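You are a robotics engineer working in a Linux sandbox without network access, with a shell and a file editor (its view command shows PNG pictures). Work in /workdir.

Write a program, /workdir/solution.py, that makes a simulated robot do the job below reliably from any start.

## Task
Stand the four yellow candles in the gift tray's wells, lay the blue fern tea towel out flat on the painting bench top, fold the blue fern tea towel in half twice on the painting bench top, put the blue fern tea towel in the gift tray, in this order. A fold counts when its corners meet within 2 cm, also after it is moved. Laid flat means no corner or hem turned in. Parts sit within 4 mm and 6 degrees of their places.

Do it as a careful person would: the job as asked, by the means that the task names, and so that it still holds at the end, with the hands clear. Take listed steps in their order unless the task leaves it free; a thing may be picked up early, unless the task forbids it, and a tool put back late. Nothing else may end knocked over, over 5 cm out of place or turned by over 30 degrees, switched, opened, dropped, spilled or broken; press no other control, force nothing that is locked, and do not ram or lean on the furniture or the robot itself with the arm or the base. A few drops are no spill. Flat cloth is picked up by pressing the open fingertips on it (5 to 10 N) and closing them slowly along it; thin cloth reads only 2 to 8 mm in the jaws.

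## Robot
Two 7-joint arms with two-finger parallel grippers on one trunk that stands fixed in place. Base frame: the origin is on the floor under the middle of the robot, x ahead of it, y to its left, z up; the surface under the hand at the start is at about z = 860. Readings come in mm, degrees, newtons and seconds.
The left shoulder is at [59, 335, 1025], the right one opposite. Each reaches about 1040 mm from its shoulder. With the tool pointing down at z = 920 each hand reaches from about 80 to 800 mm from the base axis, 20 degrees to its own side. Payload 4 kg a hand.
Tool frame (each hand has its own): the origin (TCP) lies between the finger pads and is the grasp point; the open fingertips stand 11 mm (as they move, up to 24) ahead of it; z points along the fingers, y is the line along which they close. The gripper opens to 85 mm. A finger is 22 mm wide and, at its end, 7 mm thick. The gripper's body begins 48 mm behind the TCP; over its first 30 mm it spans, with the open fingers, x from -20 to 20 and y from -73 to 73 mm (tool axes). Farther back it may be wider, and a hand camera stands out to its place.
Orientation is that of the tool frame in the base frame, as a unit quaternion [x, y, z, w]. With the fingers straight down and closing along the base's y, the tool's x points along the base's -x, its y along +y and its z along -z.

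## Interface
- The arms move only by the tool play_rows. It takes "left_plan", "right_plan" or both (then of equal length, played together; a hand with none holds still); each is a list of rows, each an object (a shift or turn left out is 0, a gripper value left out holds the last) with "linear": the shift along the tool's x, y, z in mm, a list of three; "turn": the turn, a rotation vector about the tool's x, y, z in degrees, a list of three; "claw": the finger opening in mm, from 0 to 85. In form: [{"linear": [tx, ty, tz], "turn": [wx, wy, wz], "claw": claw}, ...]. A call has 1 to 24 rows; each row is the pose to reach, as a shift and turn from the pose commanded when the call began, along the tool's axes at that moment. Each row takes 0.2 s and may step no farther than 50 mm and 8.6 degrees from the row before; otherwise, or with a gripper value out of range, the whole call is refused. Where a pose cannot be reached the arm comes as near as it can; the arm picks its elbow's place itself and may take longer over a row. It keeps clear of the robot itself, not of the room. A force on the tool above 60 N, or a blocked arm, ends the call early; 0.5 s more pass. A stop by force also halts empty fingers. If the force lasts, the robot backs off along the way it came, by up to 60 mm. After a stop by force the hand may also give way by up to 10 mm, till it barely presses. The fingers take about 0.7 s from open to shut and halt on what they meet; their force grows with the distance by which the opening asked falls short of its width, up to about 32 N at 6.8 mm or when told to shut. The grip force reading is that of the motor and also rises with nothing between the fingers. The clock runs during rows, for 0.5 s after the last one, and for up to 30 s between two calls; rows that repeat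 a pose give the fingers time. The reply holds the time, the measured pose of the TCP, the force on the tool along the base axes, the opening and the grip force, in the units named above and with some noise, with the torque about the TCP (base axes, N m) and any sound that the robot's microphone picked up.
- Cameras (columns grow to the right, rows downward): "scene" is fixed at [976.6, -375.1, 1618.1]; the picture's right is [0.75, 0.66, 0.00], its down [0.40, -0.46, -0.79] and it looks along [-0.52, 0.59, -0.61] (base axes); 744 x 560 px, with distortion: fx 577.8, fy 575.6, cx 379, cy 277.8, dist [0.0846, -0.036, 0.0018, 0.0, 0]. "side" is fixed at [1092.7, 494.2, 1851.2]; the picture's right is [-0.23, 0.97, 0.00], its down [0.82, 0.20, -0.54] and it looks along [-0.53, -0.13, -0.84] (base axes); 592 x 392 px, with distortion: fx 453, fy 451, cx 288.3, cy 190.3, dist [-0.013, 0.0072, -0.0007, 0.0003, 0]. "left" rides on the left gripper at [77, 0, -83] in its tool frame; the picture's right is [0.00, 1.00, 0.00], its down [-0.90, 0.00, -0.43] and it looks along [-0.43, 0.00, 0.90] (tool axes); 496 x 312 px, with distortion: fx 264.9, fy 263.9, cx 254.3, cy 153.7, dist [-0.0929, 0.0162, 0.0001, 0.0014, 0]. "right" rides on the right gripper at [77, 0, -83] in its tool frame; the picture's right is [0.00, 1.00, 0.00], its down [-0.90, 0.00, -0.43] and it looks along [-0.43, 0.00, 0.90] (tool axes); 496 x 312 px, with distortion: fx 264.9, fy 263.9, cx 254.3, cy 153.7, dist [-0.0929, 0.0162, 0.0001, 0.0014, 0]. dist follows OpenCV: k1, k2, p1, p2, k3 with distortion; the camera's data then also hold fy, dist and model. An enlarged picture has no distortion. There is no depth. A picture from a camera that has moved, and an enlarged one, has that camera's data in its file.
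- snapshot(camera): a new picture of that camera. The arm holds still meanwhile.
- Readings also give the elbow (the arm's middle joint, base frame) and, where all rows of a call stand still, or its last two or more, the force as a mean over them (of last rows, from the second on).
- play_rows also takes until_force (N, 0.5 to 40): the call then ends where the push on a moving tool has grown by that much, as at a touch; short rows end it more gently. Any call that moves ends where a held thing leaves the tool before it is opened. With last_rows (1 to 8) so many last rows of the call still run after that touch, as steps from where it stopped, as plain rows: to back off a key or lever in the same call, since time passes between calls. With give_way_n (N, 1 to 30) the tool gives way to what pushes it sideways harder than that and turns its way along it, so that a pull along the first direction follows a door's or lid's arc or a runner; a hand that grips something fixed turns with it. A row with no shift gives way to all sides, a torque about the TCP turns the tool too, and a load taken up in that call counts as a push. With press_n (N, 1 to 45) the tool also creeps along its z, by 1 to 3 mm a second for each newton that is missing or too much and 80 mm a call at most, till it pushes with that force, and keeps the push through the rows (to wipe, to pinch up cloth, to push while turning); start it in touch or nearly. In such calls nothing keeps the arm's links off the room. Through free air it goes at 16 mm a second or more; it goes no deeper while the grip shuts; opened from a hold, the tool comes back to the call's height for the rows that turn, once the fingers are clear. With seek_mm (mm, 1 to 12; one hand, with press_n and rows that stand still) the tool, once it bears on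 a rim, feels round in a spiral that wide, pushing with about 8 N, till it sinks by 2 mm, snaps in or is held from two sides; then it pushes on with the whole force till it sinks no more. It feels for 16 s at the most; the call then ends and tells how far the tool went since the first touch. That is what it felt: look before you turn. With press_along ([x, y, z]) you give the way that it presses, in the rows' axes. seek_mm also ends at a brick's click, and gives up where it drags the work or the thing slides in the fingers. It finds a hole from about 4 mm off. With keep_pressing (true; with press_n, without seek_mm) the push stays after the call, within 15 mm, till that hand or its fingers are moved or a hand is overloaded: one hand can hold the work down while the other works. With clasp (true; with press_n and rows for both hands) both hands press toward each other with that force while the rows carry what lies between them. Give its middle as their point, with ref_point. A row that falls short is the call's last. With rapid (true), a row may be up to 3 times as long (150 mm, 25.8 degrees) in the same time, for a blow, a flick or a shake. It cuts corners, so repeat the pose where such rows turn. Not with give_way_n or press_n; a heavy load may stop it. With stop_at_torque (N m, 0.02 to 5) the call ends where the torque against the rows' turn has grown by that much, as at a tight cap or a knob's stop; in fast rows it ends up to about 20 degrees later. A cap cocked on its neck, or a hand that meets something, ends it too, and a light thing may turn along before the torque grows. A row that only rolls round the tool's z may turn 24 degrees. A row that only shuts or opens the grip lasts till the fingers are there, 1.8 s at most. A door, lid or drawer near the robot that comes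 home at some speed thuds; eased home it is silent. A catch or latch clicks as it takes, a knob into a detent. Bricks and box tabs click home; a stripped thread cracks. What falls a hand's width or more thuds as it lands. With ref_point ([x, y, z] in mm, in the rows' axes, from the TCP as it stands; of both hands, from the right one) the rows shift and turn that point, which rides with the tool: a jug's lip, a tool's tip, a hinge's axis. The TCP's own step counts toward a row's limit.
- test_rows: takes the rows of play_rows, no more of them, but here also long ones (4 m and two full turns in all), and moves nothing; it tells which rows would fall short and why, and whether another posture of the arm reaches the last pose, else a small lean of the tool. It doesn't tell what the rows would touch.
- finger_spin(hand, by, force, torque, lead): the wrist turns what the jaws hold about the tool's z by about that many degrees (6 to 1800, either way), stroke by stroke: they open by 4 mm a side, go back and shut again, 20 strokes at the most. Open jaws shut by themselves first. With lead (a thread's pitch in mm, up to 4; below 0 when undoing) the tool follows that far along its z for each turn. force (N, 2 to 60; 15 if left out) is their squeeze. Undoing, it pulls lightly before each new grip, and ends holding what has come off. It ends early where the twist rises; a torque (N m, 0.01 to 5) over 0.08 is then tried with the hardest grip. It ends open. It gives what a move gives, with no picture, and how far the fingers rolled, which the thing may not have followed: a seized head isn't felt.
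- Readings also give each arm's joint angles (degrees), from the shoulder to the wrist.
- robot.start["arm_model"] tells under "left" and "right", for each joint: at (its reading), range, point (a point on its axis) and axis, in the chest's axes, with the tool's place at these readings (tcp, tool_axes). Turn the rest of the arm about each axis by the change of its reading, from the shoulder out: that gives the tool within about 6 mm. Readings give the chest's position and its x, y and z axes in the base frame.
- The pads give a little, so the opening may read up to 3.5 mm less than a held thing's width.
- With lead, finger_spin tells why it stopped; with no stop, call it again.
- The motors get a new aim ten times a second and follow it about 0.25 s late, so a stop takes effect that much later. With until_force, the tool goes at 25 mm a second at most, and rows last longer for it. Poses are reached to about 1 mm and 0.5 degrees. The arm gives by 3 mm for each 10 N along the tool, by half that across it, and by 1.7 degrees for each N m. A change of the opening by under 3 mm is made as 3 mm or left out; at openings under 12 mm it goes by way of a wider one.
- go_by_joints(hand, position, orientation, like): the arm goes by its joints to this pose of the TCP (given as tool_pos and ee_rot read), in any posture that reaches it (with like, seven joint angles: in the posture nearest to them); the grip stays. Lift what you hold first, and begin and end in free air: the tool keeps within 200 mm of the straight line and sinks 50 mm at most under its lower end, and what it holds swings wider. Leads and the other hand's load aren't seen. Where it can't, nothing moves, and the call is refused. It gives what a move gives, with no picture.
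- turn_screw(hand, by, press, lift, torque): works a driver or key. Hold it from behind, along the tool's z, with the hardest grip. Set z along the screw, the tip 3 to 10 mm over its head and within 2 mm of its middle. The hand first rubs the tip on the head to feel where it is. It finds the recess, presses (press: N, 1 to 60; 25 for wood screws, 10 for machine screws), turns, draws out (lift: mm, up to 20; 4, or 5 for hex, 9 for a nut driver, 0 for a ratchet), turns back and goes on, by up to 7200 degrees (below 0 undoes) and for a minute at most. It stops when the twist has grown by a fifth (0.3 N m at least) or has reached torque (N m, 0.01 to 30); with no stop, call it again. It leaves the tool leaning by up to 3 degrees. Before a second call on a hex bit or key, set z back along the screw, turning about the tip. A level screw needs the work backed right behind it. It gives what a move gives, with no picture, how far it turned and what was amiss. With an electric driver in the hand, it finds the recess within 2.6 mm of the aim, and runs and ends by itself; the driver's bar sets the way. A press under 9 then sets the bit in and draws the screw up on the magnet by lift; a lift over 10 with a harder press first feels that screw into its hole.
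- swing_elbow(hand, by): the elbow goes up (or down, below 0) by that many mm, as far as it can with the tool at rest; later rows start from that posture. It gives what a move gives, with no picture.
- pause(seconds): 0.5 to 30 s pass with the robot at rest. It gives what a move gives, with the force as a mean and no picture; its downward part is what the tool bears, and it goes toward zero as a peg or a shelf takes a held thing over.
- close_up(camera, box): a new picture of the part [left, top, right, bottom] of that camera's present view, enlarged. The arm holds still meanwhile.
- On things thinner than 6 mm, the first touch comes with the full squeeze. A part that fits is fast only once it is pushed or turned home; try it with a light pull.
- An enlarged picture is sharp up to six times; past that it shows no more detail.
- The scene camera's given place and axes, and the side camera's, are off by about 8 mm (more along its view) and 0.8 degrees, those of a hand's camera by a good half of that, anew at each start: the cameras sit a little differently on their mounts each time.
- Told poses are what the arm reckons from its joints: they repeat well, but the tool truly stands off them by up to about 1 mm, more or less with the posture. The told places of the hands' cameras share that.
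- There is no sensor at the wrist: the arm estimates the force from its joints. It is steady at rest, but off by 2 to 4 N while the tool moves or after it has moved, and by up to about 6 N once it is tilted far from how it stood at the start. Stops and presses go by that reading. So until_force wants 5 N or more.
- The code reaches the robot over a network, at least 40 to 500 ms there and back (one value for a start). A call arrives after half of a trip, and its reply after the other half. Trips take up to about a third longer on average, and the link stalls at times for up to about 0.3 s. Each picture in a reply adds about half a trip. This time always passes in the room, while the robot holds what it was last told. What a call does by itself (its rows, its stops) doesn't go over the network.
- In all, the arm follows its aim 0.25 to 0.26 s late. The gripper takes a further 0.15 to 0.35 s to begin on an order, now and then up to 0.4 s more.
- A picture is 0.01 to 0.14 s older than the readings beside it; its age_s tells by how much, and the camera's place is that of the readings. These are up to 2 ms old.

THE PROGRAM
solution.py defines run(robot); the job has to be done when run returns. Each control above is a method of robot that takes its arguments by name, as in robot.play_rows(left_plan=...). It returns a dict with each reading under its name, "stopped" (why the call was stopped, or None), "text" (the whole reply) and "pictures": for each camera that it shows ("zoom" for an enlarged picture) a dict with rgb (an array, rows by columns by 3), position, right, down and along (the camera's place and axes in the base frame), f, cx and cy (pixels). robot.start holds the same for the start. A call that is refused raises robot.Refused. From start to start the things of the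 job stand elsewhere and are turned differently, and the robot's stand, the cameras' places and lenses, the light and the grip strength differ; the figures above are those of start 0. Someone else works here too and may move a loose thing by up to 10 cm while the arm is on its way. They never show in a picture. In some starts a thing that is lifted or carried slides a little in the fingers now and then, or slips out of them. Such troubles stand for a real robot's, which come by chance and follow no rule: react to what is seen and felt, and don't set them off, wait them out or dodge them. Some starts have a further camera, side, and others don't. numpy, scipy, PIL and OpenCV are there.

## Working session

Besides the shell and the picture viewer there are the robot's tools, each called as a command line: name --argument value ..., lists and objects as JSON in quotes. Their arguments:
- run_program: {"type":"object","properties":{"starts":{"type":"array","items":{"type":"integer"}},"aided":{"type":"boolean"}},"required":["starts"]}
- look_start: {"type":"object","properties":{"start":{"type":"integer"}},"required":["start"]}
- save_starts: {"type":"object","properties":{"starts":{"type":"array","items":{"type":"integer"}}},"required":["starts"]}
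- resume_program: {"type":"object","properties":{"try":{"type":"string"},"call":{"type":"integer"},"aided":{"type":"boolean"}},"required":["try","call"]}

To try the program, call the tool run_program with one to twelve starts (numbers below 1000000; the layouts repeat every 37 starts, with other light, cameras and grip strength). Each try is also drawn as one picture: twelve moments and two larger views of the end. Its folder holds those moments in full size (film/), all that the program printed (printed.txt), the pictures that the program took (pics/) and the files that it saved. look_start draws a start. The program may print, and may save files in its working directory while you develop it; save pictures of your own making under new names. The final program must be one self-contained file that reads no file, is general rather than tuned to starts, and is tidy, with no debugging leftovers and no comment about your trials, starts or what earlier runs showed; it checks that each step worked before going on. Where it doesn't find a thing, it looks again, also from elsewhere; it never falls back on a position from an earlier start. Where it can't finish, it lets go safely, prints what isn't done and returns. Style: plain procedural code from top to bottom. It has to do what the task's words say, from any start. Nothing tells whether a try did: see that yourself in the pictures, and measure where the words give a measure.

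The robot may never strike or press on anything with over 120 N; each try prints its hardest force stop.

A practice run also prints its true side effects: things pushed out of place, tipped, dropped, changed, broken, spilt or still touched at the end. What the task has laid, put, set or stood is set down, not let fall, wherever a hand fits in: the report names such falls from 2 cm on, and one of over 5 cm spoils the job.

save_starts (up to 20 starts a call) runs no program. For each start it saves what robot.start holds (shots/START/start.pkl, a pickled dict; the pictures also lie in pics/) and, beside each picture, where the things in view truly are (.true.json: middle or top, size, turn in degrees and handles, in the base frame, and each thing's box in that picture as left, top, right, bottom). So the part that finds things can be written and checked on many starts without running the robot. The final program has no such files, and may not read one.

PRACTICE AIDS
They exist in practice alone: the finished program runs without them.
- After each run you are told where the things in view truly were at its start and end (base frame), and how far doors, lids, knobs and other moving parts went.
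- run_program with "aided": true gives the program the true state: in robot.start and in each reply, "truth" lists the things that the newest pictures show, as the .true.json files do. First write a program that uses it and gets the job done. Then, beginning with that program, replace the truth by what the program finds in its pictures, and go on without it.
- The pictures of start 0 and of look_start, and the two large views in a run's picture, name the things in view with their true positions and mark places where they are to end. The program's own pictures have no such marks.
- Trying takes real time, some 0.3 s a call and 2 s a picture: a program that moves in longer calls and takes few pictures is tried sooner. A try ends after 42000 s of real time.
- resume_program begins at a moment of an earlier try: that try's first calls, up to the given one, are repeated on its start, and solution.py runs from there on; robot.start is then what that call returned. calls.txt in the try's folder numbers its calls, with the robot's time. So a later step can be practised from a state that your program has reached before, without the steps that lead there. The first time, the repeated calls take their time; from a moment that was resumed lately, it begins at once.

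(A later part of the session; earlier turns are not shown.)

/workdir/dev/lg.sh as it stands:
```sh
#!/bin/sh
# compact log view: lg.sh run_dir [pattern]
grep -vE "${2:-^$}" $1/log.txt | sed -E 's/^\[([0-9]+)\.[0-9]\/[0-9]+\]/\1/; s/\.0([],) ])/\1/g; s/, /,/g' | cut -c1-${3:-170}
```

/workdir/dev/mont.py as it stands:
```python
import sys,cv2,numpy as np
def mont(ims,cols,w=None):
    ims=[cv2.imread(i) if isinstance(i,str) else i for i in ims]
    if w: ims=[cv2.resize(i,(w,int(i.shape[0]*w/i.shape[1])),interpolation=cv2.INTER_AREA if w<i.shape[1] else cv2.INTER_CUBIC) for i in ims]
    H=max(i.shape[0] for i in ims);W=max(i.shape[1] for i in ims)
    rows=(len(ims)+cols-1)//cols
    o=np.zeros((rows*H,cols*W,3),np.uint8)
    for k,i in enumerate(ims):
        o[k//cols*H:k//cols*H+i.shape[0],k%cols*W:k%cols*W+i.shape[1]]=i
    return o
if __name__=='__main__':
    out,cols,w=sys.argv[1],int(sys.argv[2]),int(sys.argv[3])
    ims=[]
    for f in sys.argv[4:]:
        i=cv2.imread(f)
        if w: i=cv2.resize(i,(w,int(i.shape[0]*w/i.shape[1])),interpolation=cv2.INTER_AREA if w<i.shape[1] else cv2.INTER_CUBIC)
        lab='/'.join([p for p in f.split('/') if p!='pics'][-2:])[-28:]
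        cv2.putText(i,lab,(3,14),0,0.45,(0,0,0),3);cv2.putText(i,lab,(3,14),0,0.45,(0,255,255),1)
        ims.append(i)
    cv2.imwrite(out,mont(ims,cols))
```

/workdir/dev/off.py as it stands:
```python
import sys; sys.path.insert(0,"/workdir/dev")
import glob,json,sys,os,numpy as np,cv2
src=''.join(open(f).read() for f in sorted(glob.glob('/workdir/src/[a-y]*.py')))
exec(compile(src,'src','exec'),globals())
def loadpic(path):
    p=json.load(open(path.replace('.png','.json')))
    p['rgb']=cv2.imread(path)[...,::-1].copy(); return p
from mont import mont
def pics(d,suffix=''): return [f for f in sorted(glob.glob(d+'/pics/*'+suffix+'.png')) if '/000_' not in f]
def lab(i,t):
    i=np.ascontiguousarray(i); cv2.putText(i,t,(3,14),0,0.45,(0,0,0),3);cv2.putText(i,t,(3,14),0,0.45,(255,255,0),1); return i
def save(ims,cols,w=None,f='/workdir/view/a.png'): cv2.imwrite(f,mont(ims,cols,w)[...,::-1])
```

run_program --starts '[11,13,17,21,23,24,25,27,31,32,34]' --aided true

```text
start 11: the program ran to its end; ended at 251 s after 109 calls; force stops 0; side effects: fern towel is still touched; picture: runs/024_start11/film.png
truly, at the start (base frame, mm): beeswax votive middle [372.0, 247.0, 898.0], turned -161.0 degrees; beeswax votive middle [471.0, 216.0, 898.0], turned 8.0 degrees; beeswax votive middle [527.0, 245.0, 898.0], turned -90.0 degrees; beeswax votive middle [604.0, 261.0, 898.0], turned -19.0 degrees; blue fern tea towel middle [477.0, -299.0, 876.0], its own corners [[419.0, -406.0, 866.0], [500.0, -359.0, 861.0], [611.0, -290.0, 881.0], [441.0, -179.0, 861.0]], 34% lying open; painting bench top top [790.0, 300.0, 860.0], turned -90.0 degrees; gift tray top [495.0, 447.0, 872.0], turned -90.0 degrees; gift tray middle [495.0, 420.0, 881.0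], turned -90.0 degrees
truly, at the end (base frame, mm): beeswax votive middle [372.0, 247.0, 898.0], turned -161.0 degrees; beeswax votive middle [471.0, 216.0, 898.0], turned 8.0 degrees; beeswax votive middle [527.0, 245.0, 898.0], turned -90.0 degrees; beeswax votive middle [604.0, 261.0, 898.0], turned -19.0 degrees; blue fern tea towel middle [583.0, -36.0, 863.0], its own corners [[629.0, -221.0, 866.0], [621.0, -214.0, 886.0], [649.0, 145.0, 871.0], [646.0, 143.0, 866.0]], 49% lying open; painting bench top top [790.0, 300.0, 860.0], turned -90.0 degrees; gift tray top [495.0, 447.0, 872.0], turned -90.0 degrees; glass muller middle [780.0, -200.0, 910.0], turned 90.0 degrees; wooden palette middle [730.0, -380.0, 862.0], turned -86.0 degrees; painting bench top far right drawer middle [727.0, -391.0, 730.0], slid to 0.0 (shut 0.0, open 601.0); painting bench top right drawer middle [727.0, 70.0, 730.0], slid to 0.0 (shut 0.0, open 601.0); painting bench bottom far right drawer middle [727.0, -391.0, 612.0], slid to 0.0 (shut 0.0, open 601.0); gift tray middle [495.0, 420.0, 881.0], turned -90.0 degrees; gift parts board middle [495.0, 380.0, 864.0], turned -90.0 degrees; glass mulling slab middle [970.0, -200.0, 865.0], turned -90.0 degrees; painting bench bottom right drawer middle [727.0, 70.0, 612.0], slid to 0.0 (shut 0.0, open 601.0)
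truly, parts that move: painting bench top far right drawer slides from 0 (shut) to 601 (open) mm: 0 at the start, 0 to 0 on the way, 0 at the end; painting bench top right drawer slides from 0 (shut) to 601 (open) mm: 0 at the start, 0 to 0 on the way, 0 at the end; painting bench bottom far right drawer slides from 0 (shut) to 601 (open) mm: 0 at the start, 0 to 0 on the way, 0 at the end; painting bench bottom right drawer slides from 0 (shut) to 601 (open) mm: 0 at the start, 0 to 0 on the way, 0 at the end

start 13: the program ran to its end; ended at 318 s after 155 calls; force stops 0; side effects: none; picture: runs/024_start13/film.png
truly, at the start (base frame, mm): beeswax votive middle [439.0, 132.0, 898.0], turned -32.0 degrees; beeswax votive middle [512.0, 145.0, 898.0], turned -90.0 degrees; beeswax votive middle [577.0, 145.0, 898.0], turned -90.0 degrees; beeswax votive middle [655.0, 118.0, 898.0], turned 36.0 degrees; blue fern tea towel middle [542.0, -433.0, 876.0], its own corners [[451.0, -536.0, 861.0], [580.0, -509.0, 861.0], [700.0, -405.0, 873.0], [531.0, -373.0, 862.0]], 34% lying open; painting bench top top [840.0, 200.0, 860.0], turned -90.0 degrees; gift tray top [545.0, 347.0, 872.0], turned -90.0 degrees; gift parts board middle [545.0, 280.0, 864.0], turned -90.0 degrees; gift tray middle [545.0, 320.0, 881.0], turned -90.0 degrees
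truly, at the end (base frame, mm): beeswax votive middle [439.0, 132.0, 898.0], turned -32.0 degrees; beeswax votive middle [512.0, 145.0, 898.0], turned -90.0 degrees; beeswax votive middle [572.0, 150.0, 898.0], turned -90.0 degrees; beeswax votive middle [663.0, 122.0, 898.0], turned 41.0 degrees; blue fern tea towel middle [542.0, 344.0, 877.0], its own corners [[463.0, 404.0, 901.0], [453.0, 397.0, 876.0], [460.0, 409.0, 876.0], [458.0, 406.0, 875.0]], 26% lying open; painting bench top top [840.0, 200.0, 860.0], turned -90.0 degrees; gift tray top [545.0, 347.0, 872.0], turned -90.0 degrees; gift tray middle [545.0, 320.0, 881.0], turned -90.0 degrees; gift parts board middle [545.0, 280.0, 864.0], turned -90.0 degrees; wide priming brush middle [811.0, 400.0, 866.0], turned -92.0 degrees; blue handled flat brush middle [811.0, 471.0, 866.0], turned -87.0 degrees

start 17: the program ran to its end; ended at 294 s after 125 calls; force stops 0; side effects: none; picture: runs/024_start17/film.png
truly, at the start (base frame, mm): beeswax votive middle [397.0, 245.0, 898.0], turned -90.0 degrees; beeswax votive middle [462.0, 245.0, 898.0], turned -90.0 degrees; beeswax votive middle [527.0, 245.0, 898.0], turned -90.0 degrees; beeswax votive middle [619.0, 235.0, 898.0], turned -69.0 degrees; blue fern tea towel middle [480.0, -288.0, 878.0], its own corners [[382.0, -388.0, 863.0], [506.0, -340.0, 861.0], [607.0, -287.0, 866.0], [476.0, -215.0, 861.0]], 28% lying open; painting bench top top [790.0, 300.0, 860.0], turned -90.0 degrees; gift tray top [495.0, 447.0, 872.0], turned -90.0 degrees; gift parts board middle [495.0, 380.0, 864.0], turned -90.0 degrees; gift tray middle [495.0, 420.0, 881.0], turned -90.0 degrees
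truly, at the end (base frame, mm): beeswax votive middle [397.0, 245.0, 898.0], turned -90.0 degrees; beeswax votive middle [462.0, 245.0, 898.0], turned -90.0 degrees; beeswax votive middle [527.0, 245.0, 898.0], turned -90.0 degrees; beeswax votive middle [619.0, 235.0, 898.0], turned -69.0 degrees; blue fern tea towel middle [501.0, 436.0, 884.0], its own corners [[417.0, 505.0, 888.0], [404.0, 501.0, 880.0], [415.0, 502.0, 873.0], [518.0, 442.0, 873.0]], 24% lying open; painting bench top top [790.0, 300.0, 860.0], turned -90.0 degrees; gift tray top [495.0, 447.0, 872.0], turned -90.0 degrees; gift tray middle [495.0, 420.0, 881.0], turned -90.0 degrees; gift parts board middle [495.0, 380.0, 864.0], turned -90.0 degrees; wide priming brush middle [761.0, 500.0, 866.0], turned -92.0 degrees; blue handled flat brush middle [761.0, 571.0, 866.0], turned -87.0 degrees

start 21: the program ran to its end; ended at 394 s after 149 calls; force stops 0; side effects: none; picture: runs/024_start21/film.png
truly, at the start (base frame, mm): beeswax votive middle [379.0, 348.0, 898.0], turned -177.0 degrees; beeswax votive middle [463.0, 345.0, 898.0], turned -90.0 degrees; beeswax votive middle [527.0, 345.0, 898.0], turned -90.0 degrees; beeswax votive middle [603.0, 342.0, 898.0], turned -123.0 degrees; blue fern tea towel middle [482.0, -242.0, 879.0], its own corners [[366.0, -335.0, 863.0], [508.0, -308.0, 861.0], [597.0, -256.0, 861.0], [414.0, -185.0, 861.0]], 30% lying open; painting bench top top [790.0, 400.0, 860.0], turned -90.0 degrees; gift tray top [495.0, 547.0, 872.0], turned -90.0 degrees; gift parts board middle [495.0, 480.0, 864.0], turned -90.0 degrees; gift tray middle [495.0, 520.0, 881.0], turned -90.0 degrees; glass muller middle [780.0, -100.0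, 910.0], turned 90.0 degrees
truly, at the end (base frame, mm): beeswax votive middle [379.0, 348.0, 898.0], turned -177.0 degrees; beeswax votive middle [463.0, 345.0, 898.0], turned -90.0 degrees; beeswax votive middle [527.0, 345.0, 898.0], turned -90.0 degrees; beeswax votive middle [603.0, 342.0, 898.0], turned -123.0 degrees; blue fern tea towel middle [516.0, 27.0, 862.0], its own corners [[634.0, -156.0, 868.0], [396.0, -130.0, 876.0], [402.0, 161.0, 861.0], [628.0, 182.0, 861.0]], 89% lying open; painting bench top top [790.0, 400.0, 860.0], turned -90.0 degrees; gift tray top [495.0, 547.0, 872.0], turned -90.0 degrees; gift tray middle [495.0, 520.0, 881.0], turned -90.0 degrees; gift parts board middle [495.0, 480.0, 864.0], turned -90.0 degrees

start 23: the program ran to its end; ended at 290 s after 143 calls; force stops 0; side effects: none; picture: runs/024_start23/film.png
truly, at the start (base frame, mm): beeswax votive middle [431.0, 180.0, 898.0], turned -2.0 degrees; beeswax votive middle [512.0, 195.0, 898.0], turned -90.0 degrees; beeswax votive middle [577.0, 195.0, 898.0], turned -90.0 degrees; beeswax votive middle [717.0, 168.0, 877.0], turned -89.0 degrees; blue fern tea towel middle [536.0, -360.0, 882.0], its own corners [[464.0, -458.0, 865.0], [575.0, -418.0, 861.0], [636.0, -387.0, 861.0], [492.0, -296.0, 862.0]], 24% lying open; painting bench top top [840.0, 250.0, 860.0], turned -90.0 degrees; gift tray top [545.0, 397.0, 872.0], turned -90.0 degrees; gift tray middle [545.0, 370.0, 881.0], turned -90.0 degrees; gift parts board middle [545.0, 330.0, 864.0], turned -90.0 degrees
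truly, at the end (base frame, mm): beeswax votive middle [431.0, 180.0, 898.0], turned -2.0 degrees; beeswax votive middle [512.0, 195.0, 898.0], turned -90.0 degrees; beeswax votive middle [577.0, 195.0, 898.0], turned -90.0 degrees; beeswax votive middle [717.0, 168.0, 877.0], turned -89.0 degrees; blue fern tea towel middle [525.0, 397.0, 885.0], its own corners [[621.0, 385.0, 873.0], [630.0, 365.0, 884.0], [605.0, 336.0, 882.0], [605.0, 349.0, 876.0]], 27% lying open; painting bench top top [840.0, 250.0, 860.0], turned -90.0 degrees; gift tray top [545.0, 397.0, 872.0], turned -90.0 degrees; gift tray middle [545.0, 370.0, 881.0], turned -90.0 degrees; gift parts board middle [545.0, 330.0, 864.0], turned -90.0 degrees; wide priming brush middle [811.0, 450.0, 866.0], turned -92.0 degrees; blue handled flat brush middle [811.0, 521.0, 866.0], turned -87.0 degrees

start 24: the program ran to its end; ended at 363 s after 147 calls; force stops 0; side effects: none; picture: runs/024_start24/film.png
truly, at the start (base frame, mm): beeswax votive middle [448.0, 195.0, 898.0], turned -90.0 degrees; beeswax votive middle [513.0, 195.0, 898.0], turned -90.0 degrees; beeswax votive middle [573.0, 186.0, 898.0], turned 26.0 degrees; beeswax votive middle [642.0, 195.0, 898.0], turned -90.0 degrees; blue fern tea towel middle [544.0, -331.0, 876.0], its own corners [[481.0, -452.0, 866.0], [566.0, -389.0, 861.0], [671.0, -320.0, 867.0], [471.0, -259.0, 867.0]], 31% lying open; painting bench top top [840.0, 250.0, 860.0], turned -90.0 degrees; gift tray top [545.0, 397.0, 872.0], turned -90.0 degrees
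truly, at the end (base frame, mm): beeswax votive middle [448.0, 195.0, 898.0], turned -90.0 degrees; beeswax votive middle [513.0, 195.0, 898.0], turned -90.0 degrees; beeswax votive middle [573.0, 186.0, 898.0], turned 26.0 degrees; beeswax votive middle [642.0, 195.0, 898.0], turned -90.0 degrees; blue fern tea towel middle [568.0, -45.0, 862.0], its own corners [[436.0, -224.0, 861.0], [689.0, -224.0, 870.0], [694.0, 55.0, 870.0], [444.0, 62.0, 866.0]], 89% lying open; painting bench top top [840.0, 250.0, 860.0], turned -90.0 degrees; gift tray top [545.0, 397.0, 872.0], turned -90.0 degrees; gift tray middle [545.0, 370.0, 881.0], turned -90.0 degrees; gift parts board middle [545.0, 330.0, 864.0], turned -90.0 degrees

start 25: the program ran to its end; ended at 200 s after 110 calls; force stops 0; side effects: none; picture: runs/024_start25/film.png
truly, at the start (base frame, mm): beeswax votive middle [450.0, 81.0, 898.0], turned -102.0 degrees; beeswax votive middle [512.0, 95.0, 898.0], turned -90.0 degrees; beeswax votive middle [577.0, 95.0, 898.0], turned -90.0 degrees; beeswax votive middle [631.0, 66.0, 898.0], turned 94.0 degrees; blue fern tea towel middle [535.0, -472.0, 878.0], its own corners [[451.0, -566.0, 861.0], [570.0, -540.0, 861.0], [621.0, -490.0, 896.0], [523.0, -390.0, 861.0]], 28% lying open; painting bench top top [840.0, 150.0, 860.0], turned -90.0 degrees; gift tray top [545.0, 297.0, 872.0], turned -90.0 degrees; gift parts board middle [545.0, 230.0, 864.0], turned -90.0 degrees; gift tray middle [545.0, 270.0, 881.0], turned -90.0 degrees
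truly, at the end (base frame, mm): beeswax votive middle [450.0, 81.0, 898.0], turned -102.0 degrees; beeswax votive middle [512.0, 95.0, 898.0], turned -90.0 degrees; beeswax votive middle [577.0, 95.0, 898.0], turned -90.0 degrees; beeswax votive middle [631.0, 66.0, 898.0], turned 94.0 degrees; blue fern tea towel middle [565.0, 205.0, 890.0], its own corners [[483.0, 280.0, 874.0], [489.0, 279.0, 880.0], [579.0, 260.0, 873.0], [484.0, 271.0, 873.0]], 24% lying open; painting bench top top [840.0, 150.0, 860.0], turned -90.0 degrees; gift tray top [545.0, 297.0, 872.0], turned -90.0 degrees; gift tray middle [545.0, 270.0, 881.0], turned -90.0 degrees; gift parts board middle [545.0, 230.0, 864.0], turned -90.0 degrees; wide priming brush middle [811.0, 350.0, 866.0], turned -92.0 degrees; blue handled flat brush middle [811.0, 421.0, 866.0], turned -87.0 degrees

start 27: the program ran to its end; ended at 328 s after 148 calls; force stops 0; side effects: none; picture: runs/024_start27/film.png
truly, at the start (base frame, mm): beeswax votive middle [490.0, 69.0, 898.0], turned -142.0 degrees; beeswax votive middle [553.0, 73.0, 898.0], turned -45.0 degrees; beeswax votive middle [622.0, 75.0, 898.0], turned 96.0 degrees; beeswax votive middle [692.0, 95.0, 898.0], turned -90.0 degrees; blue fern tea towel middle [593.0, -397.0, 879.0], its own corners [[509.0, -492.0, 880.0], [625.0, -468.0, 861.0], [745.0, -396.0, 861.0], [578.0, -311.0, 871.0]], 27% lying open; painting bench top top [890.0, 150.0, 860.0], turned -90.0 degrees; gift tray top [595.0, 297.0, 872.0], turned -90.0 degrees
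truly, at the end (base frame, mm): beeswax votive middle [490.0, 69.0, 898.0], turned -142.0 degrees; beeswax votive middle [553.0, 73.0, 898.0], turned -45.0 degrees; beeswax votive middle [622.0, 75.0, 898.0], turned 96.0 degrees; beeswax votive middle [692.0, 97.0, 898.0], turned -92.0 degrees; blue fern tea towel middle [585.0, 328.0, 883.0], its own corners [[685.0, 284.0, 873.0], [673.0, 350.0, 875.0], [665.0, 357.0, 874.0], [663.0, 309.0, 880.0]], 26% lying open; painting bench top top [890.0, 150.0, 860.0], turned -90.0 degrees; gift tray top [595.0, 297.0, 872.0], turned -90.0 degrees; gift tray middle [595.0, 270.0, 881.0], turned -90.0 degrees; gift parts board middle [595.0, 230.0, 864.0], turned -90.0 degrees; wide priming brush middle [861.0, 350.0, 866.0], turned -92.0 degrees; blue handled flat brush middle [861.0, 421.0, 866.0], turned -87.0 degrees

start 31: the program ran to its end; ended at 151 s after 84 calls; force stops 0; side effects: none; picture: runs/024_start31/film.png
truly, at the start (base frame, mm): beeswax votive middle [347.0, 595.0, 898.0], turned -90.0 degrees; beeswax votive middle [419.0, 561.0, 898.0], turned -78.0 degrees; beeswax votive middle [477.0, 595.0, 898.0], turned -90.0 degrees; beeswax votive middle [620.0, 603.0, 877.0], turned -89.0 degrees; blue fern tea towel middle [435.0, 48.0, 881.0], its own corners [[327.0, -41.0, 861.0], [464.0, 10.0, 861.0], [540.0, 64.0, 934.0], [337.0, 95.0, 861.0]], 27% lying open; painting bench top top [740.0, 650.0, 860.0], turned -90.0 degrees; gift tray top [445.0, 797.0, 872.0], turned -90.0 degrees; gift parts board middle [445.0, 730.0, 864.0], turned -90.0 degrees; gift tray middle [445.0, 770.0, 881.0], turned -90.0 degrees; wooden palette middle [680.0, -30.0, 862.0],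 turned -86.0 degrees; glass muller middle [730.0, 150.0, 910.0], turned 90.0 degrees
truly, at the end (base frame, mm): beeswax votive middle [347.0, 595.0, 898.0], turned -90.0 degrees; beeswax votive middle [419.0, 561.0, 898.0], turned -78.0 degrees; beeswax votive middle [477.0, 595.0, 898.0], turned -90.0 degrees; beeswax votive middle [620.0, 603.0, 877.0], turned -89.0 degrees; blue fern tea towel middle [469.0, 203.0, 869.0], its own corners [[300.0, 102.0, 862.0], [423.0, 20.0, 861.0], [630.0, 224.0, 861.0], [487.0, 404.0, 863.0]], 67% lying open; painting bench top top [740.0, 650.0, 860.0], turned -90.0 degrees; gift tray top [445.0, 797.0, 872.0], turned -90.0 degrees; gift parts board middle [445.0, 730.0, 864.0], turned -90.0 degrees; gift tray middle [445.0, 770.0, 881.0], turned -90.0 degrees
truly, parts that move: painting bench top far right drawer slides from 0 (shut) to 601 (open) mm: 0 at the start, 0 to 0 on the way, 0 at the end; painting bench bottom far right drawer slides from 0 (shut) to 601 (open) mm: 0 at the start, 0 to 0 on the way, 0 at the end; painting bench top right drawer slides from 0 (shut) to 601 (open) mm: 0 at the start, 0 to 0 on the way, 0 at the end; painting bench bottom right drawer slides from 0 (shut) to 601 (open) mm: 0 at the start, 0 to 0 on the way, 0 at the end

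start 32: the program ran to its end; ended at 362 s after 148 calls; force stops 0; side effects: none; picture: runs/024_start32/film.png
truly, at the start (base frame, mm): beeswax votive middle [421.0, 309.0, 898.0], turned 58.0 degrees; beeswax votive middle [513.0, 295.0, 898.0], turned -90.0 degrees; beeswax votive middle [577.0, 295.0, 898.0], turned -90.0 degrees; beeswax votive middle [642.0, 295.0, 898.0], turned -90.0 degrees; blue fern tea towel middle [538.0, -281.0, 877.0], its own corners [[464.0, -372.0, 863.0], [582.0, -339.0, 861.0], [641.0, -303.0, 870.0], [527.0, -194.0, 864.0]], 24% lying open; painting bench top top [840.0, 350.0, 860.0], turned -90.0 degrees; gift tray top [545.0, 497.0, 872.0], turned -90.0 degrees; gift parts board middle [545.0, 430.0, 864.0], turned -90.0 degrees; gift tray middle [545.0, 470.0, 881.0], turned -90.0 degrees; glass muller middle [830.0, -150.0, 910.0], turned 90.0 degrees
truly, at the end (base frame, mm): beeswax votive middle [421.0, 309.0, 898.0], turned 58.0 degrees; beeswax votive middle [513.0, 295.0, 898.0], turned -90.0 degrees; beeswax votive middle [577.0, 295.0, 898.0], turned -90.0 degrees; beeswax votive middle [642.0, 295.0, 898.0], turned -90.0 degrees; blue fern tea towel middle [628.0, -30.0, 866.0], its own corners [[489.0, -201.0, 861.0], [678.0, -181.0, 867.0], [649.0, 184.0, 861.0], [579.0, 6.0, 877.0]], 42% lying open; painting bench top top [840.0, 350.0, 860.0], turned -90.0 degrees; gift tray top [545.0, 497.0, 872.0], turned -90.0 degrees; gift tray middle [545.0, 470.0, 881.0], turned -90.0 degrees; gift parts board middle [545.0, 430.0, 864.0], turned -90.0 degrees

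start 34: the program ran to its end; ended at 348 s after 149 calls; force stops 0; side effects: none; picture: runs/024_start34/film.png
truly, at the start (base frame, mm): beeswax votive middle [447.0, 195.0, 898.0], turned -90.0 degrees; beeswax votive middle [512.0, 195.0, 898.0], turned -90.0 degrees; beeswax votive middle [577.0, 195.0, 898.0], turned -90.0 degrees; beeswax votive middle [629.0, 169.0, 898.0], turned 72.0 degrees; blue fern tea towel middle [542.0, -368.0, 878.0], its own corners [[464.0, -474.0, 861.0], [569.0, -424.0, 861.0], [673.0, -362.0, 861.0], [469.0, -266.0, 861.0]], 32% lying open; painting bench top top [840.0, 250.0, 860.0], turned -90.0 degrees; gift tray top [545.0, 397.0, 872.0], turned -90.0 degrees; gift parts board middle [545.0, 330.0, 864.0], turned -90.0 degrees; gift tray middle [545.0, 370.0, 881.0], turned -90.0 degrees
truly, at the end (base frame, mm): beeswax votive middle [447.0, 195.0, 898.0], turned -90.0 degrees; beeswax votive middle [512.0, 195.0, 898.0], turned -90.0 degrees; beeswax votive middle [577.0, 195.0, 898.0], turned -90.0 degrees; beeswax votive middle [634.0, 187.0, 898.0], turned 69.0 degrees; blue fern tea towel middle [618.0, -56.0, 863.0], its own corners [[478.0, -209.0, 862.0], [683.0, -246.0, 861.0], [591.0, 91.0, 861.0], [560.0, 152.0, 868.0]], 70% lying open; painting bench top top [840.0, 250.0, 860.0], turned -90.0 degrees; gift tray top [545.0, 397.0, 872.0], turned -90.0 degrees; gift tray middle [545.0, 370.0, 881.0], turned -90.0 degrees; gift parts board middle [545.0, 330.0, 864.0], turned -90.0 degrees
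```

```bash
cd /workdir; for s in 11 13 17 23 25 27; do echo "== $s"; sed -n '/FOLD1/,$p' runs/024_start$s/log.txt > /tmp/l.txt; grep -B3 -m1 FOLD1 runs/024_start$s/log.txt | head -2 | cat - /tmp/l.txt > /tmp/log.txt; dev/lg.sh /tmp "seen|SEE|FOLD|TRAY" 125 | sed -E 's/\.[0-9]+([],)])/\1/g'; done; N=9 STEPMM=2.7 python3 dev/seq.py runs/024_start{11,13,17,21,23,24,27,32,34}
```

```text
== 11
176 corners [[647,-191,871],[395,-180,864],[414,193,864],[658,175,872]] open 0.99 top 872.0
176 pinch {left:([422,171],87),right:([408,-160],-92)}
191   shut l z1 gap 2.9 gf 16 r z1 gap 2.4 gf 38
193 corner_near -> [648,174]
193 corner_near -> [632,-192]
197   tips {left:[615,158],right:[600,-173]}
216 corners [[634,-196,868],[634,-192,873],[648,178,871],[645,177,866]] open 0.51 top 875.0
216 outline_box -> ([578,-3],[[0,1],[1,-0]],[382,129])
216 pinch {right:([573,-180],-1)}
228   shut r z2 gap 4.3 gf 6
231 SHORT {left:((369,699,1140),50,0,85)}
231    | l [369,587,1140] F[-1,-1,0] gap 85.2 gf 0.1 | r [574,-180,861] F[-1,1,8] gap 4.3 gf 6.3
231 t: 231.3 left_tool_pos: [369,587,1164] left_ee_rot: [0,0,0,0] left_force: [-1,-1,0] left_moment: [0,
231 PRINT the left hand fell short
237 corners [[628,-206,865],[627,-201,889],[649,158,871],[646,157,866]] open 0.49 top 889.0
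237 outline_box -> ([580,-22],[[0,1],[1,-0]],[376,131])
237 pinch {right:([574,-197],-1)}
246   shut r z1 gap 3.1 gf 40
249 SHORT {left:((369,677,1140),50,0,85)}
249    | l [368,588,1140] F[-0,-1,2] gap 85.2 gf 0.1 | r [575,-194,861] F[-0,1,10] gap 3.1 gf 39.8
249 t: 249 left_tool_pos: [368,588,1164] left_ee_rot: [0,0,0,0] left_force: [-0,-1,2] left_moment: [0.2
249 PRINT the left hand fell short
== 13
214 corners [[688,-313,870],[437,-307,862],[440,65,861],[686,60,875]] open 1 top 875.0
214 pinch {left:([453,41],89),right:([450,-284],-90)}
227   shut l z1 gap 3.6 gf 8 r z1 gap 2.4 gf 38
229 corner_near -> [678,53]
229 corner_near -> [675,-315]
231   tips {left:[647,32],right:[644,-293]}
250 corners [[677,-318,869],[668,-311,879],[666,54,882],[671,56,874]] open 0.51 top 882.0
250 outline_box -> ([613,-130],[[-0,1],[1,0]],[378,127])
250 pinch {right:([615,-305],0)}
257   shut r z1 gap 3.9 gf 38
264   tips {right:[611,9]}
276 corners [[669,32,893],[666,48,865],[683,39,866],[681,40,864]] open 0.27 top 893.0
276 outline_box -> ([616,-47],[[0,1],[1,-0]],[191,130])
276 pinch {left:([617,34],-0)}
288   shut l z4 gap 3.3 gf 37
317 corners [[463,404,901],[453,397,876],[460,409,876],[458,406,875]] open 0.26 top 902.0
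317 outline_box -> ([543,337],[[1,-0],[-0,-1]],[192,132])
== 17
170 corners [[645,-206,871],[395,-198,868],[407,173,861],[658,160,869]] open 1 top 872.0
170 pinch {left:([420,147],88),right:([410,-180],-91)}
183 STOP stopped in row 4 (left hand): the held thing left the tool; the commanded pose is now the 
183   shut l z1 gap 2.4 gf 30 r z2 gap 10.4 gf 29
185 corner_near -> [645,161]
185 corner_near -> [635,-200]
190   tips {left:[612,145],right:[603,-182]}
210 corners [[631,-207,869],[622,-194,878],[638,166,871],[645,163,869]] open 0.51 top 878.0
210 outline_box -> ([576,-19],[[0,1],[1,-0]],[380,128])
210 pinch {right:([570,-195],-1)}
220   shut r z2 gap 4.5 gf 30
227   tips {right:[580,120]}
242 corners [[630,146,882],[630,156,867],[641,152,866],[647,149,868]] open 0.26 top 889.0
242 outline_box -> ([580,64],[[0,1],[1,0]],[193,131])
242 pinch {left:([580,147],0)}
257   shut l z4 gap 4 gf 30
292 corners [[417,505,888],[404,501,880],[415,502,873],[518,442,873]] open 0.24 top 903.0
292 outline_box -> ([496,438],[[1,-0],[-0,-1]],[202,128])
== 23
199 corners [[434,-255,861],[686,-244,871],[679,129,869],[425,120,863]] open 1 top 874.0
199 pinch {left:([436,98],92),right:([451,-232],-87)}
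208   shut l z1 gap 2.4 gf 31 r z1 gap 2.4 gf 31
210 corner_near -> [666,125]
210 corner_near -> [674,-239]
213   tips {left:[635,109],right:[642,-223]}
228 corners [[671,-242,875],[671,-242,869],[669,131,869],[664,129,876]] open 0.51 top 876.0
228 outline_box -> ([606,-55],[[-0,1],[1,0]],[381,128])
228 pinch {right:([609,-232],1)}
235   shut r z2 gap 5.1 gf 30
242   tips {right:[602,85]}
253 corners [[665,123,865],[666,116,870],[670,117,862],[668,116,864]] open 0.26 top 877.0
253 outline_box -> ([603,26],[[0,1],[1,0]],[190,131])
253 pinch {left:([603,-54],-0)}
267   shut l z2 gap 5.1 gf 31
289 corners [[621,385,873],[630,365,884],[605,336,882],[605,349,876]] open 0.27 top 920.0
289 outline_box -> ([525,394],[[0,0],[0,-0]],[197,149])
== 25
108 corners [[458,-377,862],[700,-340,866],[673,23,861],[427,-9,875]] open 0.97 top 875.0
108 pinch {left:([440,-24],95),right:([470,-353],-84)}
120   shut l z1 gap 3.1 gf 10 r z1 gap 3.9 gf 7
122 corner_near -> [657,23]
122 corner_near -> [696,-337]
125   tips {left:[627,4],right:[663,-325]}
142 corners [[695,-342,871],[693,-340,863],[663,29,861],[661,21,863]] open 0.52 top 873.0
142 outline_box -> ([614,-166],[[-0,1],[1,0]],[384,131])
142 pinch {right:([630,-343],5)}
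148   shut r z2 gap 6.5 gf 24
155   tips {right:[602,-25]}
166 corners [[663,15,865],[662,4,878],[663,16,861],[661,12,863]] open 0.26 top 881.0
166 outline_box -> ([606,-81],[[-0,1],[1,0]],[190,130])
166 pinch {left:([602,-0],2)}
178   shut l z2 gap 3.6 gf 24
200 corners [[483,280,874],[489,279,880],[579,260,873],[484,271,873]] open 0.24 top 914.0
200 outline_box -> ([563,198],[[0,-0],[-0,-0]],[197,140])
== 27
227 corners [[737,-354,871],[485,-350,863],[487,24,861],[738,21,873]] open 1 top 873.0
227 pinch {left:([502,0],89),right:([499,-329],-90)}
241   shut l z1 gap 2.4 gf 30 r z1 gap 3.2 gf 9
244 corner_near -> [726,14]
244 corner_near -> [724,-354]
246   tips {left:[694,-5],right:[692,-335]}
262 corners [[725,-356,870],[673,-354,868],[676,21,867],[720,19,873]] open 0.51 top 881.0
262 outline_box -> ([663,-168],[[-0,1],[1,0]],[388,126])
262 pinch {right:([664,-349],0)}
270   shut r z2 gap 8.4 gf 30
277   tips {right:[662,-25]}
289 corners [[712,1,866],[669,9,869],[666,7,864],[724,4,872]] open 0.26 top 882.0
289 outline_box -> ([664,-87],[[-0,1],[1,0]],[191,129])
289 pinch {left:([666,-168],1)}
304   shut l z7 gap 4.8 gf 29
327 corners [[685,284,873],[673,350,875],[665,357,874],[663,309,880]] open 0.26 top 914.0
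327 outline_box -> ([585,324],[[0,0],[0,-0]],[197,143])
```

View /workdir/view/a.png

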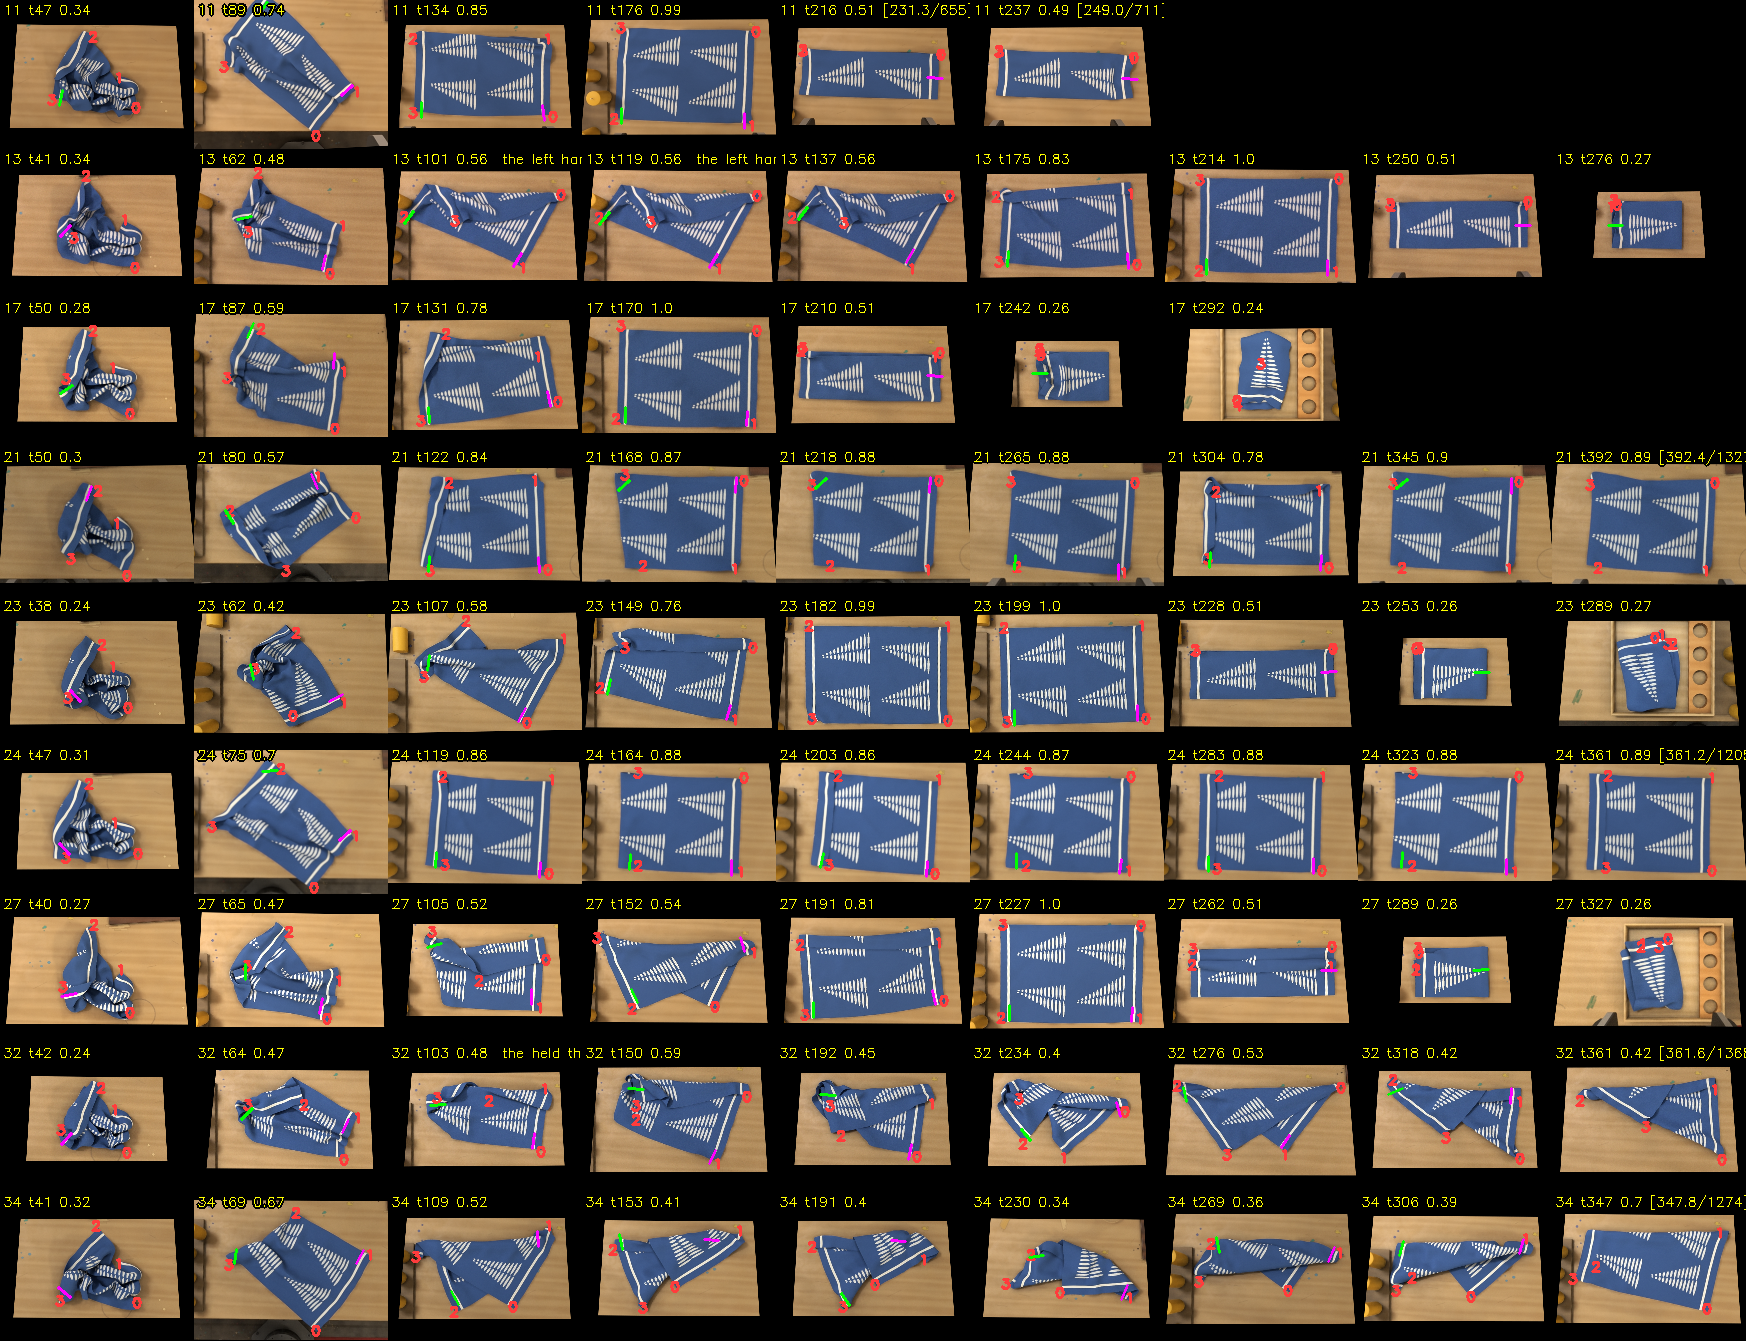

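```bash
cd /workdir; python3 - <<'EOF'
exec(open('/workdir/dev/off.py').read())
ims=[]
for s,idx in ((13,(-4,-3,-2,-1)),(27,(-3,)),(17,(-2,)),(25,(-3,-2)),(23,(-1,))):
    f=pics('runs/024_start%d'%s,'_zoom')
    for i in idx: ims.append(lab(cv2.imread(f[i])[...,::-1].copy(),'%d %d'%(s,i)))
save(ims,3,560)
EOF
for s in 13 31; do grep -A3 -m1 SHORT runs/024_start$s/log.txt | cut -c1-420; done; dev/lg.sh runs/024_start31 "seen|SHORT|t:|\|" | head -20; grep -h -o "t: 231.*" runs/024_start11/log.txt | head -1; ls runs/024_start13/film
```

```text
[107.7/317] SHORT {left:(([619.7, 108.4, 885.0],52.68,[1.2, -0.9],None),([619.7, 108.4, 863.0],52.68,[1.2, -0.9],None)),right:(([505.0, -185.7, 885.0],-119.38,[1.3, -0.7],None),([505.0, -185.7, 863.0],-119.38,[1.3, -0.7],None))}
[107.7/317]    | l [622.7, 107.1, 881.1] F[1.6, 0.1, 28.8] gap 51.3 gf 3.5 | r [503.9, -185.2, 862.4] F[-0.5, 1.6, 0.9] gap 50.4 gf 0.1
[107.7/317] t: 107.7 left_tool_pos: [622.2, 107.2, 905.1] left_ee_rot: [0.897, 0.441, 0.008, 0.006] left_force: [1.6, 0.1, 28.8] left_moment: [0.73, 0.85, 0.03] left_finger_gap: 51.3 left_grasp_force: 3.5 left_joint angles: [43.2, 52.0, 49.5, 64.6, -38.0, 77.5, -51.0] left_elbow: [309.1, 106.9, 1280.1] right_tool_pos: [503.5, -185.0, 886.4] right_ee_rot: [-0.506, 0.862, -0.008, 0.006] right_force: [-0.5, 1.6,
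[107.7/317]   shut l z21 gap 51.3 gf 4 r z2 gap 50.4 gf 0
[82.6/178] SHORT {left:((320.14,746.75,1140.00),50.00,0.00,85.00)}
[82.6/178]    | l [392.4, 601.0, 1068.7] F[-1.4, 0.3, -0.4] gap 85.1 gf 0.0 | r [320.2, -476.2, 1139.2] F[-0.2, -0.8, 1.9] gap 85.1 gf 0.1
[82.6/178] t: 82.6 left_tool_pos: [392.4, 600.8, 1092.7] left_ee_rot: [0.978, -0.209, -0.001, -0.003] left_force: [-1.4, 0.3, -0.4] left_moment: [-0.13, -0.19, 0.04] left_finger_gap: 85.1 left_grasp_force: 0.0 left_joint angles: [-175.4, -41.9, -83.6, 77.7, -42.9, 103.1, 105.9] left_elbow: [344.0, 295.8, 1333.9] left hand out of reach, approached as far as the arm can: row 3 (row 3: joint 1 at its end (1 is 
[82.6/178] PRINT Spreading the towel again: the left hand fell short
30 mounting_error -> [4.9,-0.5,2.4,0.1,-0.1,0.5]
45 mounting_error -> [7,-7.2,-5.3,-1,-0.4,-0.4]
48 room [460.1,55.4]
51 SEE area 0.279
51 corners [[327,-41,861],[464,10,861],[540,64,934],[337,95,861]] open 0.27 top 934.0
69   shut l z2 gap 2.8 gf 8
82 PRINT Spreading the towel again: the left hand fell short
85 PRINT Spreading the towel again: the right hand fell short
88 PRINT Spreading the towel again: the right hand fell short
91 PRINT Spreading the towel again: the right hand fell short
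94 PRINT Spreading the towel again: the right hand fell short
97 PRINT Spreading the towel again: the right hand fell short
100 PRINT Spreading the towel again: the right hand fell short
103 PRINT Spreading the towel again: the right hand fell short
106 PRINT Spreading the towel again: the right hand fell short
109 PRINT Spreading the towel again: the right hand fell short
113 PRINT Spreading the towel again: the right hand fell short
115 PRINT Spreading the towel again: the right hand fell short
118 PRINT Spreading the towel again: the right hand fell short
121 PRINT Spreading the towel again: the right hand fell short
t: 231.3 left_tool_pos: [369.9, 587.3, 1164.0] left_ee_rot: [0.906, 0.423, 0.0, 0.001] left_force: [-1.0, -1.5, 0.0] left_moment: [0.15, -0.08, -0.15] left_finger_gap: 85.2 left_grasp_force: 0.1 left_joint angles: [-175.3, -31.5, -89.5, 69.1, -33.5, 108.0, 24.5] left_elbow: [283.9, 299.9, 1380.0] left hand out of reach, approached as far as the arm can: row 5 (row 5: joint 1 at its end (1 is at th
00_0s.png
01_18s.png
02_48s.png
03_67s.png
04_86s.png
05_106s.png
06_133s.png
07_160s.png
08_191s.png
09_227s.png
10_284s.png
11_318s.png
```

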